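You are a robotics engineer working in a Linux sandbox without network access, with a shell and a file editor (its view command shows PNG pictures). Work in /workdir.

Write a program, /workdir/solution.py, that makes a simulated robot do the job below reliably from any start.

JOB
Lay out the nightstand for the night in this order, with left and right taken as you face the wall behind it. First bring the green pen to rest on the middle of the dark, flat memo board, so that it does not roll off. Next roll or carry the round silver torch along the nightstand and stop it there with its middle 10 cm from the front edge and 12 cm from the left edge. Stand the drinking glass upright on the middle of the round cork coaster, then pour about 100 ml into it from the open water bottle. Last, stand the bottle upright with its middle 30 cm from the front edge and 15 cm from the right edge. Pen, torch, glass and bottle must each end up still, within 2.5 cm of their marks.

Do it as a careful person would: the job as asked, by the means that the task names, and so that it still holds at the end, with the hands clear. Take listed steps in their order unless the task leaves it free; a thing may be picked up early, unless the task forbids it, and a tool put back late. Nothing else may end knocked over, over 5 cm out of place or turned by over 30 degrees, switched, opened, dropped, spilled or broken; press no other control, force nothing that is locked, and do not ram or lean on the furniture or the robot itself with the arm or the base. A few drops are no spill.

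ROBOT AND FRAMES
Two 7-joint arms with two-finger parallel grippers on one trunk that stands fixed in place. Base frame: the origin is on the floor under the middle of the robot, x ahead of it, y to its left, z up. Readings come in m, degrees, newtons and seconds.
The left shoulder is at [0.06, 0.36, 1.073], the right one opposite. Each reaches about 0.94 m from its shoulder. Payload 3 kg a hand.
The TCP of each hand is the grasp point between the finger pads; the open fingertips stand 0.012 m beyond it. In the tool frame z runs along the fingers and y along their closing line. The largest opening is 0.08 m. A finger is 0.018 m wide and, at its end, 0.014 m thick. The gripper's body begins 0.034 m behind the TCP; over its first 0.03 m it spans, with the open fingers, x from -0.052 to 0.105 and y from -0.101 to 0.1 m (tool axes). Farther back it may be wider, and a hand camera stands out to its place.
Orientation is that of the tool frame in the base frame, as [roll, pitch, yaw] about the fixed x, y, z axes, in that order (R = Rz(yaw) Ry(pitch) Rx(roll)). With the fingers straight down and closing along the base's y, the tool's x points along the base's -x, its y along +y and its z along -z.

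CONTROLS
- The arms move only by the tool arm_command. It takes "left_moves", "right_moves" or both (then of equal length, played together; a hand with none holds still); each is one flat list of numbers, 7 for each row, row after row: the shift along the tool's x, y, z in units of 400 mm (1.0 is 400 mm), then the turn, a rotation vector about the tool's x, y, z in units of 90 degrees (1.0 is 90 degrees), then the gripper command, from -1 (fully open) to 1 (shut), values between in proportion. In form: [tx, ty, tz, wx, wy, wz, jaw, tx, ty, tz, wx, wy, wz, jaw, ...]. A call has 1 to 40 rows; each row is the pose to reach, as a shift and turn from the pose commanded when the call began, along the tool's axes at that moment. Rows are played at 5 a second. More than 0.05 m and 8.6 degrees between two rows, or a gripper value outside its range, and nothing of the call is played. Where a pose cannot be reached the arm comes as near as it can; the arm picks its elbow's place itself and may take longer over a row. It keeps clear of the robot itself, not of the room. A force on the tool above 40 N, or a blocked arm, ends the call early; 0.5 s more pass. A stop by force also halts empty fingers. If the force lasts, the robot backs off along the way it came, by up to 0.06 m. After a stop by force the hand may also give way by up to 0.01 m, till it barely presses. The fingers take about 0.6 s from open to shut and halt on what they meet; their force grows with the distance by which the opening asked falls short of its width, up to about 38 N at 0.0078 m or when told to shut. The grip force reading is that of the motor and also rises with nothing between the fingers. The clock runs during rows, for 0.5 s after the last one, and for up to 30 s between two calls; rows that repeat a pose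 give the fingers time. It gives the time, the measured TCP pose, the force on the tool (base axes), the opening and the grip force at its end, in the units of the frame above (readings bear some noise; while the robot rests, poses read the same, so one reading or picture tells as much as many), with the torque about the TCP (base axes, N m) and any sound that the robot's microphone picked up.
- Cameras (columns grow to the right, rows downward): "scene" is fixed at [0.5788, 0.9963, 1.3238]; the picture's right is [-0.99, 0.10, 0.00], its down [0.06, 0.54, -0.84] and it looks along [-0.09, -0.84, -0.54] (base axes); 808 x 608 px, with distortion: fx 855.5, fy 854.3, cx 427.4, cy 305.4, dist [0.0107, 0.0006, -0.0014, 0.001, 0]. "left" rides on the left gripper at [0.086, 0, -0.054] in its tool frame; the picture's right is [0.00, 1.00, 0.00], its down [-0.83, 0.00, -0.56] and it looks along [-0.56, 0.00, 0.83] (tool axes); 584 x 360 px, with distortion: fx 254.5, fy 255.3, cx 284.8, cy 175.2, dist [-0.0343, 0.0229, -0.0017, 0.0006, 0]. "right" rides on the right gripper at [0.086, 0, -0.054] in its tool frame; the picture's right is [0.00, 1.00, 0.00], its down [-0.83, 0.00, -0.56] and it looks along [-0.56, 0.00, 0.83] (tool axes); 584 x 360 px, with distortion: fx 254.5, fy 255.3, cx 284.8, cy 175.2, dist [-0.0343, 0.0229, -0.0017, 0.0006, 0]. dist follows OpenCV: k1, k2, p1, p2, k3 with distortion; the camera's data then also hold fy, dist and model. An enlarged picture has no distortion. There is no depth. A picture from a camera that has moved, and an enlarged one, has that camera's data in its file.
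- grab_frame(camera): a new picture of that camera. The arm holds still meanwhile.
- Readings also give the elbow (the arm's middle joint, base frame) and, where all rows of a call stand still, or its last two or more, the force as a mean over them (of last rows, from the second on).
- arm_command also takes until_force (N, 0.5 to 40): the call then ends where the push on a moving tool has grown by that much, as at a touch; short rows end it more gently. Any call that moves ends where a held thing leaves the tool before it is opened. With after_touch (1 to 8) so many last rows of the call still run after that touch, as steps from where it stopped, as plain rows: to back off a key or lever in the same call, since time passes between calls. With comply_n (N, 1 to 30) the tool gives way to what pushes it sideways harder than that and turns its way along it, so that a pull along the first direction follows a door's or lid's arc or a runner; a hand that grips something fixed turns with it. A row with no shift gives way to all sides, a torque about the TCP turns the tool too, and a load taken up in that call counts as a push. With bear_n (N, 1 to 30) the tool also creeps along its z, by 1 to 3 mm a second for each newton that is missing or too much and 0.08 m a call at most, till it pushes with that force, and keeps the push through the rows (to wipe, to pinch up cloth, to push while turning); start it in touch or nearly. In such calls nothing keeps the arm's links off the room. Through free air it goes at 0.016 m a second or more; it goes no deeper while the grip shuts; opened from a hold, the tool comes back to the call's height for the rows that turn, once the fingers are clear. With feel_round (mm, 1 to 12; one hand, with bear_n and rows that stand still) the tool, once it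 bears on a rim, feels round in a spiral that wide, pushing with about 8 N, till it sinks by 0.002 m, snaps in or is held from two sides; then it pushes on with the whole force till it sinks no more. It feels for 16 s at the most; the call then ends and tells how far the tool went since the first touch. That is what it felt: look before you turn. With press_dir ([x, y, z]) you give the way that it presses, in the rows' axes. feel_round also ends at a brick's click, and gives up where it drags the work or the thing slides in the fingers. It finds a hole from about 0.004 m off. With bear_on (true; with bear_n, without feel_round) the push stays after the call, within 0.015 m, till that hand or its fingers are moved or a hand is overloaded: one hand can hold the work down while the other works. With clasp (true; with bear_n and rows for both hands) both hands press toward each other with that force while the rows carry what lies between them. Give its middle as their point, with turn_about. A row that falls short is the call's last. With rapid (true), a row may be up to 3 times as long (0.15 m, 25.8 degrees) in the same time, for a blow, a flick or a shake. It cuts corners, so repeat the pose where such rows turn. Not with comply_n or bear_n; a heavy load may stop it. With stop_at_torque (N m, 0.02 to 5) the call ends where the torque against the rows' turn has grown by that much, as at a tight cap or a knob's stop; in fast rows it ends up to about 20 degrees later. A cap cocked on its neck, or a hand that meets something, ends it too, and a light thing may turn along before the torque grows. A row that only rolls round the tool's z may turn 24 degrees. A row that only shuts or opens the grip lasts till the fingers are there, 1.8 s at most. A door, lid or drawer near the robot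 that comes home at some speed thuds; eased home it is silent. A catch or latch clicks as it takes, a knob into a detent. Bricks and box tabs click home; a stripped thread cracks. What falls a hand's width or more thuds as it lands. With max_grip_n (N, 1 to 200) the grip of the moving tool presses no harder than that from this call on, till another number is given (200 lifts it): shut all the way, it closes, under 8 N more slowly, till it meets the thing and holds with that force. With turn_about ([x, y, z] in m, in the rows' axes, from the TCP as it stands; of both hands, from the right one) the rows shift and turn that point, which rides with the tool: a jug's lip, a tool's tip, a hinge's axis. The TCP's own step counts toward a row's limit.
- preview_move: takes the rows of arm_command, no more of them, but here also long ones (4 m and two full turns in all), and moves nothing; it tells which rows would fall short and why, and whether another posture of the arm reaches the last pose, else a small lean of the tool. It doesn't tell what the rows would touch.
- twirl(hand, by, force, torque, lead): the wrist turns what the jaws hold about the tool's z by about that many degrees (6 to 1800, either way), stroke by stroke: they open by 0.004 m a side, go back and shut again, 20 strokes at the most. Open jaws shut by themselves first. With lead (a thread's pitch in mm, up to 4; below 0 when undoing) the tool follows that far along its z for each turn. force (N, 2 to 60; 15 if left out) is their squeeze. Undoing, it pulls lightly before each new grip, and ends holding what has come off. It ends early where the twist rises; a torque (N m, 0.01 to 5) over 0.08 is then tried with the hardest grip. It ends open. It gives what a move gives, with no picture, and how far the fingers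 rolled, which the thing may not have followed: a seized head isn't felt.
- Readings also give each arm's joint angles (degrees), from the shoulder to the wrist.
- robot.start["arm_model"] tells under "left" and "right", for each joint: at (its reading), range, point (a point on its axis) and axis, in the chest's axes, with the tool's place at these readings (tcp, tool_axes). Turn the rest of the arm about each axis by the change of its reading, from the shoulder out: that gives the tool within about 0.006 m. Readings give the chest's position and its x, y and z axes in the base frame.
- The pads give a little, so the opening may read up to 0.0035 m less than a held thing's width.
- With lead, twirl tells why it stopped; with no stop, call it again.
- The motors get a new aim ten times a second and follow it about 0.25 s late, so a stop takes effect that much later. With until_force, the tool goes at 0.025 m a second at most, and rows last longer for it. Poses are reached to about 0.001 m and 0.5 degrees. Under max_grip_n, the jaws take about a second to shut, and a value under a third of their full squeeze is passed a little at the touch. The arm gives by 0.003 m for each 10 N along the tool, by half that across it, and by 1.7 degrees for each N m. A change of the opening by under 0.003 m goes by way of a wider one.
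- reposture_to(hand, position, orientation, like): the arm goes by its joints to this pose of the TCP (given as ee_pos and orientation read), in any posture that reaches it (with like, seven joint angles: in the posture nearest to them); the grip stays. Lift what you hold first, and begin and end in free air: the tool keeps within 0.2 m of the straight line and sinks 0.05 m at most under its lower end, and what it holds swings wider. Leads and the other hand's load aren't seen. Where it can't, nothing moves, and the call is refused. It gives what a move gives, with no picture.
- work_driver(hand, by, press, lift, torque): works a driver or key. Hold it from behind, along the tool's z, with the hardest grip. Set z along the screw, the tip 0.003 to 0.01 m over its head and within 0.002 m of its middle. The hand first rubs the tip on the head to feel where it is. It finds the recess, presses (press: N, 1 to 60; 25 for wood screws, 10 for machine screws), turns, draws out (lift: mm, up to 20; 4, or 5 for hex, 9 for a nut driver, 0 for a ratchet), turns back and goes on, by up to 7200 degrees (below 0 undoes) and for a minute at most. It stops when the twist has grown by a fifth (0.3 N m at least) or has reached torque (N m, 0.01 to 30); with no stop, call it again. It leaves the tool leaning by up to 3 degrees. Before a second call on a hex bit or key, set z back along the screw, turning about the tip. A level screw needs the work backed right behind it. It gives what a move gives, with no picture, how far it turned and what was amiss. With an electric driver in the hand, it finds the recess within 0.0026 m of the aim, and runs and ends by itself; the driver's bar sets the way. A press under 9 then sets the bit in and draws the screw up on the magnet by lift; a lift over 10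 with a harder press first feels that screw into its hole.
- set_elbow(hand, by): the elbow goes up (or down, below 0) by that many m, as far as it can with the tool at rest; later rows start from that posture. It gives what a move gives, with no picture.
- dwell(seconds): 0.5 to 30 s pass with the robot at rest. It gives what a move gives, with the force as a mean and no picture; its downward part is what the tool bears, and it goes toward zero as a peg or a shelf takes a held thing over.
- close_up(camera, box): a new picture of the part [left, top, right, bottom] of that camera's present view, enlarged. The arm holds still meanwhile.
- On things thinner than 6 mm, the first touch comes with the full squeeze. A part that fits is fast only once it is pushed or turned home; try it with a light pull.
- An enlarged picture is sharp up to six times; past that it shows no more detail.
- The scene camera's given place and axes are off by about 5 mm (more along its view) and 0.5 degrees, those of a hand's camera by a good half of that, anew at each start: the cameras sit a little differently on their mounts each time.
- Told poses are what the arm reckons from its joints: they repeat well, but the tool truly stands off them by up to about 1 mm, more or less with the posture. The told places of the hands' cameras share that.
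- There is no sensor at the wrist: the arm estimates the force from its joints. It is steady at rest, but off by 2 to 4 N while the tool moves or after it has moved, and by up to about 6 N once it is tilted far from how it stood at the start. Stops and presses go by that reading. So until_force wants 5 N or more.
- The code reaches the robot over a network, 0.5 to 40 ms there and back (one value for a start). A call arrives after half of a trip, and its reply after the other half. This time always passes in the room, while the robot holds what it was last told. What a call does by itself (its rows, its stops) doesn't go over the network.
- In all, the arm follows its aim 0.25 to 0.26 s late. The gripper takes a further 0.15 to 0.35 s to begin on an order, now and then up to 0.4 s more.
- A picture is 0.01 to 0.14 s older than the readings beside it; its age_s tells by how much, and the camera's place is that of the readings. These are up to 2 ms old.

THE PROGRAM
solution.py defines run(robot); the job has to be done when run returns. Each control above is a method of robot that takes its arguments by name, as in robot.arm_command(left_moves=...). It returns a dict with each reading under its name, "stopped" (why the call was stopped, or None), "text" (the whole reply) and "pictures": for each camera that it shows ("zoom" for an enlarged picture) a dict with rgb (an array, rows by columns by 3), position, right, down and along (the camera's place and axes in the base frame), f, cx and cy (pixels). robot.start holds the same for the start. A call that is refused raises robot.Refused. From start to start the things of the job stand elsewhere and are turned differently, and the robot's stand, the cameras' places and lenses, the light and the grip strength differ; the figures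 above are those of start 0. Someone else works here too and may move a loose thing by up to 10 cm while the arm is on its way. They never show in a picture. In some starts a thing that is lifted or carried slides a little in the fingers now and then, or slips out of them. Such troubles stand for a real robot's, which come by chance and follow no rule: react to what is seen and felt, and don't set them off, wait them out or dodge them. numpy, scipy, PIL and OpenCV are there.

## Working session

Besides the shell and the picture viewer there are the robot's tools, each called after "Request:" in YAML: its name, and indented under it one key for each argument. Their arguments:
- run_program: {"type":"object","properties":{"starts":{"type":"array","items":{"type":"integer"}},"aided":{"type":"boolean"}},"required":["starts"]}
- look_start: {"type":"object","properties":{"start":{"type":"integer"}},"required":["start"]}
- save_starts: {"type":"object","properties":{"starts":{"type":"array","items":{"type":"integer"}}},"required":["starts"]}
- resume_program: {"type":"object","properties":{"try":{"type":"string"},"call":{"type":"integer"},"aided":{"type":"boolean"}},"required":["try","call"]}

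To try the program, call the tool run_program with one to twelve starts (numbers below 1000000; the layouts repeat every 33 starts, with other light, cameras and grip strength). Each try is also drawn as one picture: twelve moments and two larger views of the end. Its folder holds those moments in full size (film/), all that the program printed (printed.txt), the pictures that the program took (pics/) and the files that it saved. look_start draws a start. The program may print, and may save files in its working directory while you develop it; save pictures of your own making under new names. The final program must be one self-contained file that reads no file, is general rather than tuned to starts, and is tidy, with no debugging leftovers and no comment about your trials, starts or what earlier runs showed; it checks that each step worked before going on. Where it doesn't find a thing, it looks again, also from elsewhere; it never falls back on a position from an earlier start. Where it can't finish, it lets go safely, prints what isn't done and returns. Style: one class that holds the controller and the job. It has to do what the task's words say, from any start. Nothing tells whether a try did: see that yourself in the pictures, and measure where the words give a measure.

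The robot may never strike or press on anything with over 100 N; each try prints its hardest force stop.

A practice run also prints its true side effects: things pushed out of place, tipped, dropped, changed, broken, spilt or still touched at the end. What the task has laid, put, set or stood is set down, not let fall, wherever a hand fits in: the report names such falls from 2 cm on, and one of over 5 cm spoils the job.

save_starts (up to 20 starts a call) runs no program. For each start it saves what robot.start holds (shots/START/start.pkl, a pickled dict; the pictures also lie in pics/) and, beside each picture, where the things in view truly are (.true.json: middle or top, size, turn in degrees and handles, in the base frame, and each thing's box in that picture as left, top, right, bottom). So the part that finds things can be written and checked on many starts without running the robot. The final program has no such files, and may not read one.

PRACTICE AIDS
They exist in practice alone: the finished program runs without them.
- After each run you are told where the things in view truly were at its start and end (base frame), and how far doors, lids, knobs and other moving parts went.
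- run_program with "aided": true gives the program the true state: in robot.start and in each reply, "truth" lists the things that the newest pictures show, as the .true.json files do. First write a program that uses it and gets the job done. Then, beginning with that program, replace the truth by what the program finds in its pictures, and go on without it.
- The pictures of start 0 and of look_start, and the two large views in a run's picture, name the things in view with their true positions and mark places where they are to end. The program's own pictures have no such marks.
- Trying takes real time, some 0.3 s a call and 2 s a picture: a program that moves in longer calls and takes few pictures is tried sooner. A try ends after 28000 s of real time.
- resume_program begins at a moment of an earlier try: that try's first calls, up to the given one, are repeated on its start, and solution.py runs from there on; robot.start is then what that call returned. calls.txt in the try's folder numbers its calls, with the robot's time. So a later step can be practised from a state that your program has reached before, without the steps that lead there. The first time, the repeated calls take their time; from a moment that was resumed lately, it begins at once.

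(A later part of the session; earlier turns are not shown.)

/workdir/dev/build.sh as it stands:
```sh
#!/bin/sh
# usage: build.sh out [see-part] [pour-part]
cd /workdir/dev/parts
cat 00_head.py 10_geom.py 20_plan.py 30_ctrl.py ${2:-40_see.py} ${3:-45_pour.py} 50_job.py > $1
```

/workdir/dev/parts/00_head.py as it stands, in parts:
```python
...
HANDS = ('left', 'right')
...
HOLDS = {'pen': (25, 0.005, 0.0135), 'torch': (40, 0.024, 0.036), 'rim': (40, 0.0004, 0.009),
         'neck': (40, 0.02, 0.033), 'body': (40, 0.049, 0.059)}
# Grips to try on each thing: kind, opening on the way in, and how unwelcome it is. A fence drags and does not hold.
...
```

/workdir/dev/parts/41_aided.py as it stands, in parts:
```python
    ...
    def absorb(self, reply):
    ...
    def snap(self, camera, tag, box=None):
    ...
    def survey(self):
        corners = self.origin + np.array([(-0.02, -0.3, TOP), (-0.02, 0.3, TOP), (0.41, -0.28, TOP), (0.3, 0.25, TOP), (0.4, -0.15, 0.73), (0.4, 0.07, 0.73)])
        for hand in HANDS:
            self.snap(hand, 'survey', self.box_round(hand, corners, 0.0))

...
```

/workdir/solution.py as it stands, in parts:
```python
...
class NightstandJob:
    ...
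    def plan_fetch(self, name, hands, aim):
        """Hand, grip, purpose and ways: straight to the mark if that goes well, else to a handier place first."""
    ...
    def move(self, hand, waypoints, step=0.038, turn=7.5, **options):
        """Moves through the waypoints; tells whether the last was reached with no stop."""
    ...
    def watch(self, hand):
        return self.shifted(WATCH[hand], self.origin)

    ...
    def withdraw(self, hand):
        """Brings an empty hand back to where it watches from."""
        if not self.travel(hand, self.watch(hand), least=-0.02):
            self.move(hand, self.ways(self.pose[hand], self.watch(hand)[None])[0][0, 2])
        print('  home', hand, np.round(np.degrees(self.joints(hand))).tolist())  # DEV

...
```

View /workdir/dev/m1.png

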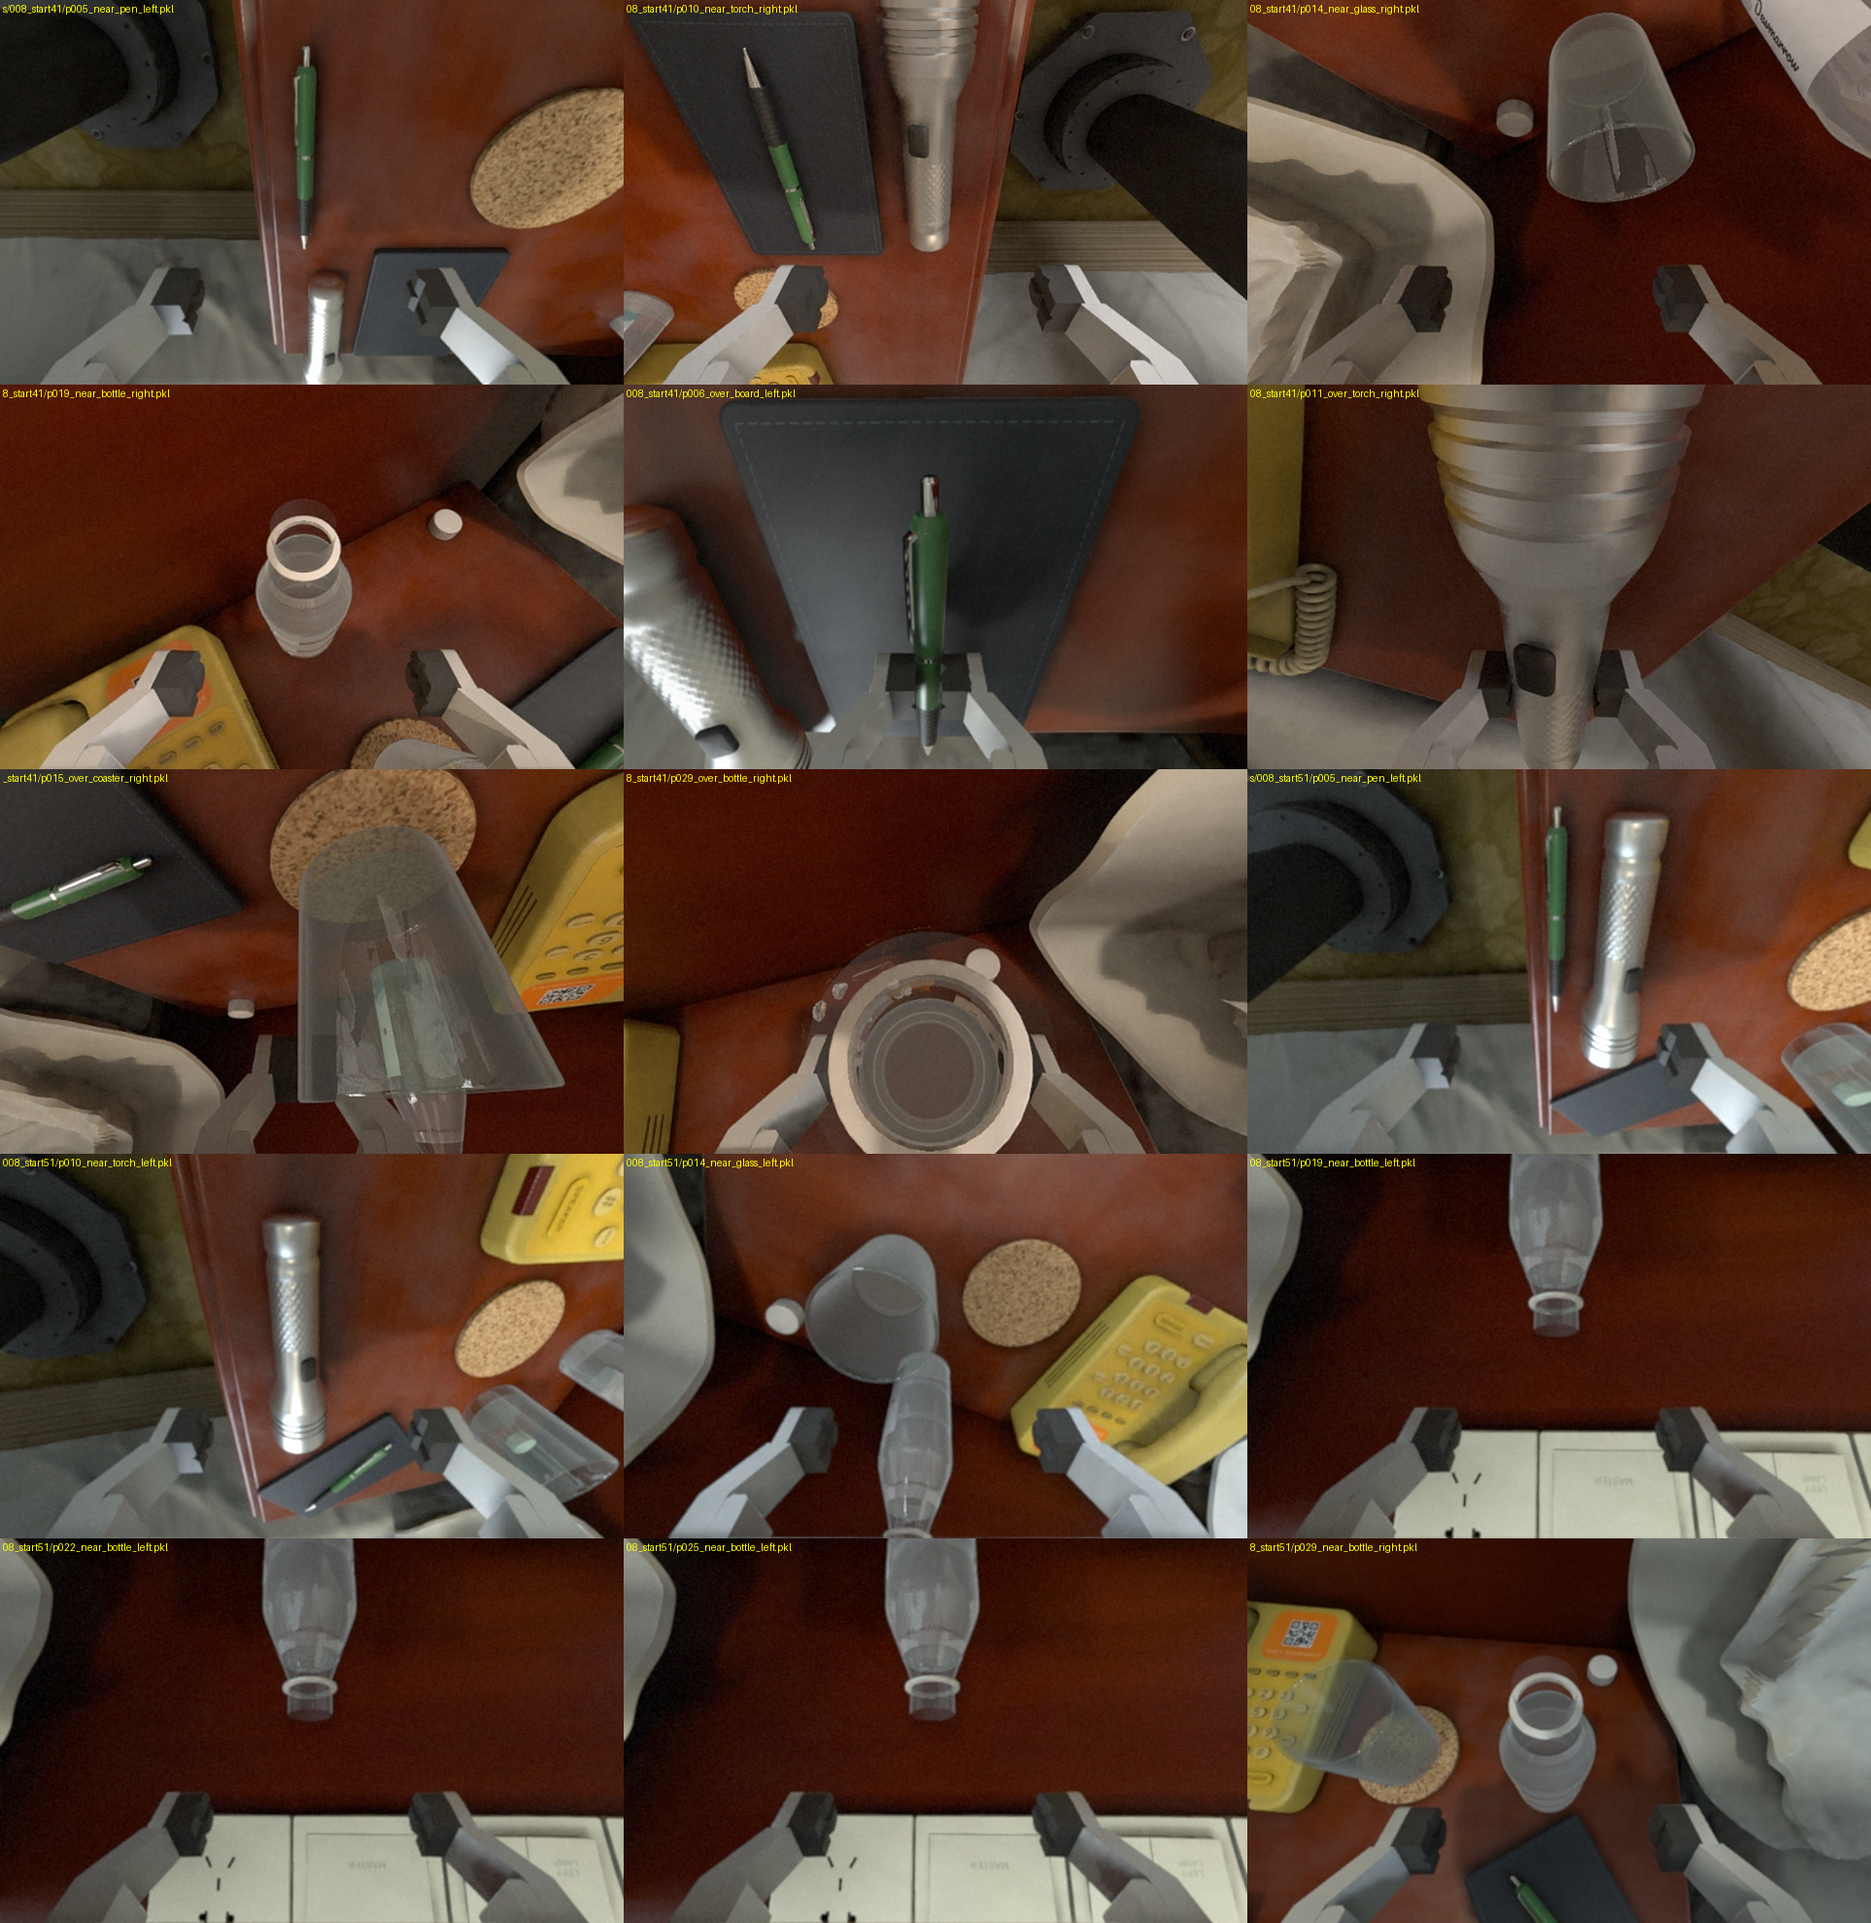

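```bash
cd /workdir/runs/008_start51; cut -c1-220 log.txt
```

```text
t=5 next: pen
  plan pen: ('left', ('pen', 0.018), 'mark') cost 11.3 pose [0.0, 0.0, 0.015, -90.0, 0.0, 4.0, 0.0]
  plan pen: ('left', ('pen', 0.018), 'mark') cost 9.9 pose [0.0, 0.0, 0.015, -90.0, 0.0, 4.0, 0.0]
  grip pen 0.0088 22.9
  carry pen: cost 6.8 rise 0.045 turn -41
  stop left stopped in row 25 (left hand): TOUCH [ 0.0008 -0.0007  0.0046] [-0.1, -2.5, 0.1]
  eased [0.1, -2.2, 0.0] [ 0.0005 -0.0001  0.0015]
  home left [-4.0, -3.0, -4.0, 135.0, 23.0, 57.0, -32.0]
t=41 next: torch
  plan torch: ('left', ('torch', 0.052), 'mark') cost 2.1 pose [0.0, 0.021, 0.024, -90.0, 0.0, 12.0, 0.0]
  plan torch: ('left', ('torch', 0.052), 'mark') cost 0.7 pose [0.0, 0.021, 0.024, -90.0, 0.0, 12.0, 0.0]
  grip torch 0.0286 22.5
  carry torch: cost 1.8 rise 0.011 turn 0
  stop left stopped in row 12 (left hand): TOUCH [ 0.0003 -0.      0.0042] [0.6, -3.0, -1.4]
  eased [-1.0, -3.3, -1.4] [ 0.0003 -0.0004  0.0014]
  home left [-20.0, -3.0, 12.0, 135.0, 24.0, 57.0, -32.0]
t=67 next: glass
  plan glass: ('left', ('rim', 0.026), 'mark') cost 1.5 pose [-0.016, 0.034, 0.083, 25.0, 0.0, -2.5, 0.0]
  plan glass: ('left', ('rim', 0.026), 'mark') cost 0.0 pose [-0.016, 0.034, 0.083, 25.0, 0.0, -2.5, 0.0]
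  grip glass 0.0048 22.9
  carry glass: cost 1.6 rise 0.011 turn 0
  stop left stopped in row 9 (left hand): TOUCH [0.0009 0.0007 0.0042] [-1.5, -2.5, -1.3]
  eased [-1.1, -2.8, -2.0] [-0.0005  0.001   0.0014]
  home left [-21.0, -4.0, 13.0, 135.0, 24.0, 57.0, -33.0]
t=92 next: pour
  plan bottle: ('left', ('neck', 0.056), 'aside') cost 9.9 pose [0.0, 0.0, 0.16, -5.0, 42.0, 0.0, 0.0]
  plan bottle: ('left', ('neck', 0.056), 'aside') cost 8.4 pose [0.0, 0.0, 0.16, -5.0, 42.0, 0.0, 0.0]
  grip bottle 0.0332 22.5
  home left [-26.0, -4.0, 18.0, 135.0, 24.0, 58.0, -32.0]
t=112 next: pour
  plan bottle: ('left', ('neck', 0.056), 'aside') cost 9.9 pose [0.0, 0.0, 0.16, -5.0, 42.0, 0.0, 0.0]
  plan bottle: ('left', ('neck', 0.056), 'aside') cost 8.4 pose [0.0, 0.0, 0.16, -5.0, 42.0, 0.0, 0.0]
  grip bottle 0.0332 23.0
  home left [-30.0, -4.0, 22.0, 135.0, 24.0, 58.0, -33.0]
t=133 next: pour
  plan bottle: ('left', ('neck', 0.056), 'aside') cost 9.9 pose [0.0, 0.0, 0.16, -5.0, 42.0, 0.0, 0.0]
  plan bottle: ('left', ('neck', 0.056), 'aside') cost 8.4 pose [0.0, 0.0, 0.16, -5.0, 42.0, 0.0, 0.0]
  grip bottle 0.0322 22.8
  carry bottle: cost 3.2 rise 0.011 turn 0
  stop left stopped in row 12 (left hand): TOUCH [ 0.0011 -0.0002  0.0051] [-2.0, -3.3, -0.3]
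  eased [-2.6, -4.1, -0.3] [ 0.0007 -0.0002  0.0024]
  home left [-29.0, -3.0, 21.0, 135.0, 24.0, 58.0, -33.0]
t=162 next: pour
  plan bottle: ('right', ('body', 0.08), 'mark') cost 5.4 pose [-0.003, -0.0, 0.099, 186.0, -58.0, 0.0, 0.0]
  plan bottle: ('right', ('body', 0.08), 'mark') cost 3.5 pose [-0.003, -0.0, 0.099, 186.0, -58.0, 0.0, 0.0]
  grip bottle 0.0552 22.7
  carry bottle: cost 4.0 rise 0.026 turn 0
  pour plan [186, 65] gap 0.010 ease 17 v20
  home left [-28.0, -4.0, 20.0, 135.0, 25.0, 57.0, -33.0]
  carry bottle: cost 3.9 rise 0.026 turn -45
  stop right stopped in row 19 (right hand): TOUCH [0.0011 0.0003 0.0041] [-2.6, 2.9, 0.4]
  eased [0.4, 2.2, -0.1] [0.0012 0.     0.0012]
  home right [5.0, -3.0, 10.0, 135.0, 26.0, 50.0, -13.0]
t=227 next: None
```

```bash
cd /workdir/dev; sed -i "s/'neck': (40, 0.02, 0.033)/'neck': (40, 0.02, 0.037)/" parts/00_head.py
cat > parts/60_collect.py <<'E'

class Collect(NightstandJob):
    def run(self):
        whole = [0, 0, 584, 360]
        self.absorb(self.robot.start)
        true, self.origin = self.origin, np.array([0.38, 0.0, 0.0])
        for hand in HANDS:
            self.move(hand, self.watch(hand))
        for hand in HANDS:
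            self.snap(hand, 'first', whole)
        for hand in HANDS:
            self.move(hand, self.watch(hand))
        self.survey()
        for name in ('pen', 'torch', 'glass', 'bottle'):
            plan = self.plan_fetch(name, HANDS, 'pour' if name == 'bottle' else 'mark')
            if plan:
                self.move(plan[0], plan[3])
                self.snap(plan[0], 'near_' + name, whole)
                self.withdraw(plan[0])


def run(robot):
    Collect(robot).run()
E
./build.sh /workdir/solution.py 41_aided.py 45_pour.py; cat parts/60_collect.py >> /workdir/solution.py; cat parts/05_log.py >> /workdir/solution.py; cat parts/05_log.py
```

```text
import builtins


def print(*a):
    with open('log.txt', 'a') as f:
        builtins.print(*a, file=f)
```

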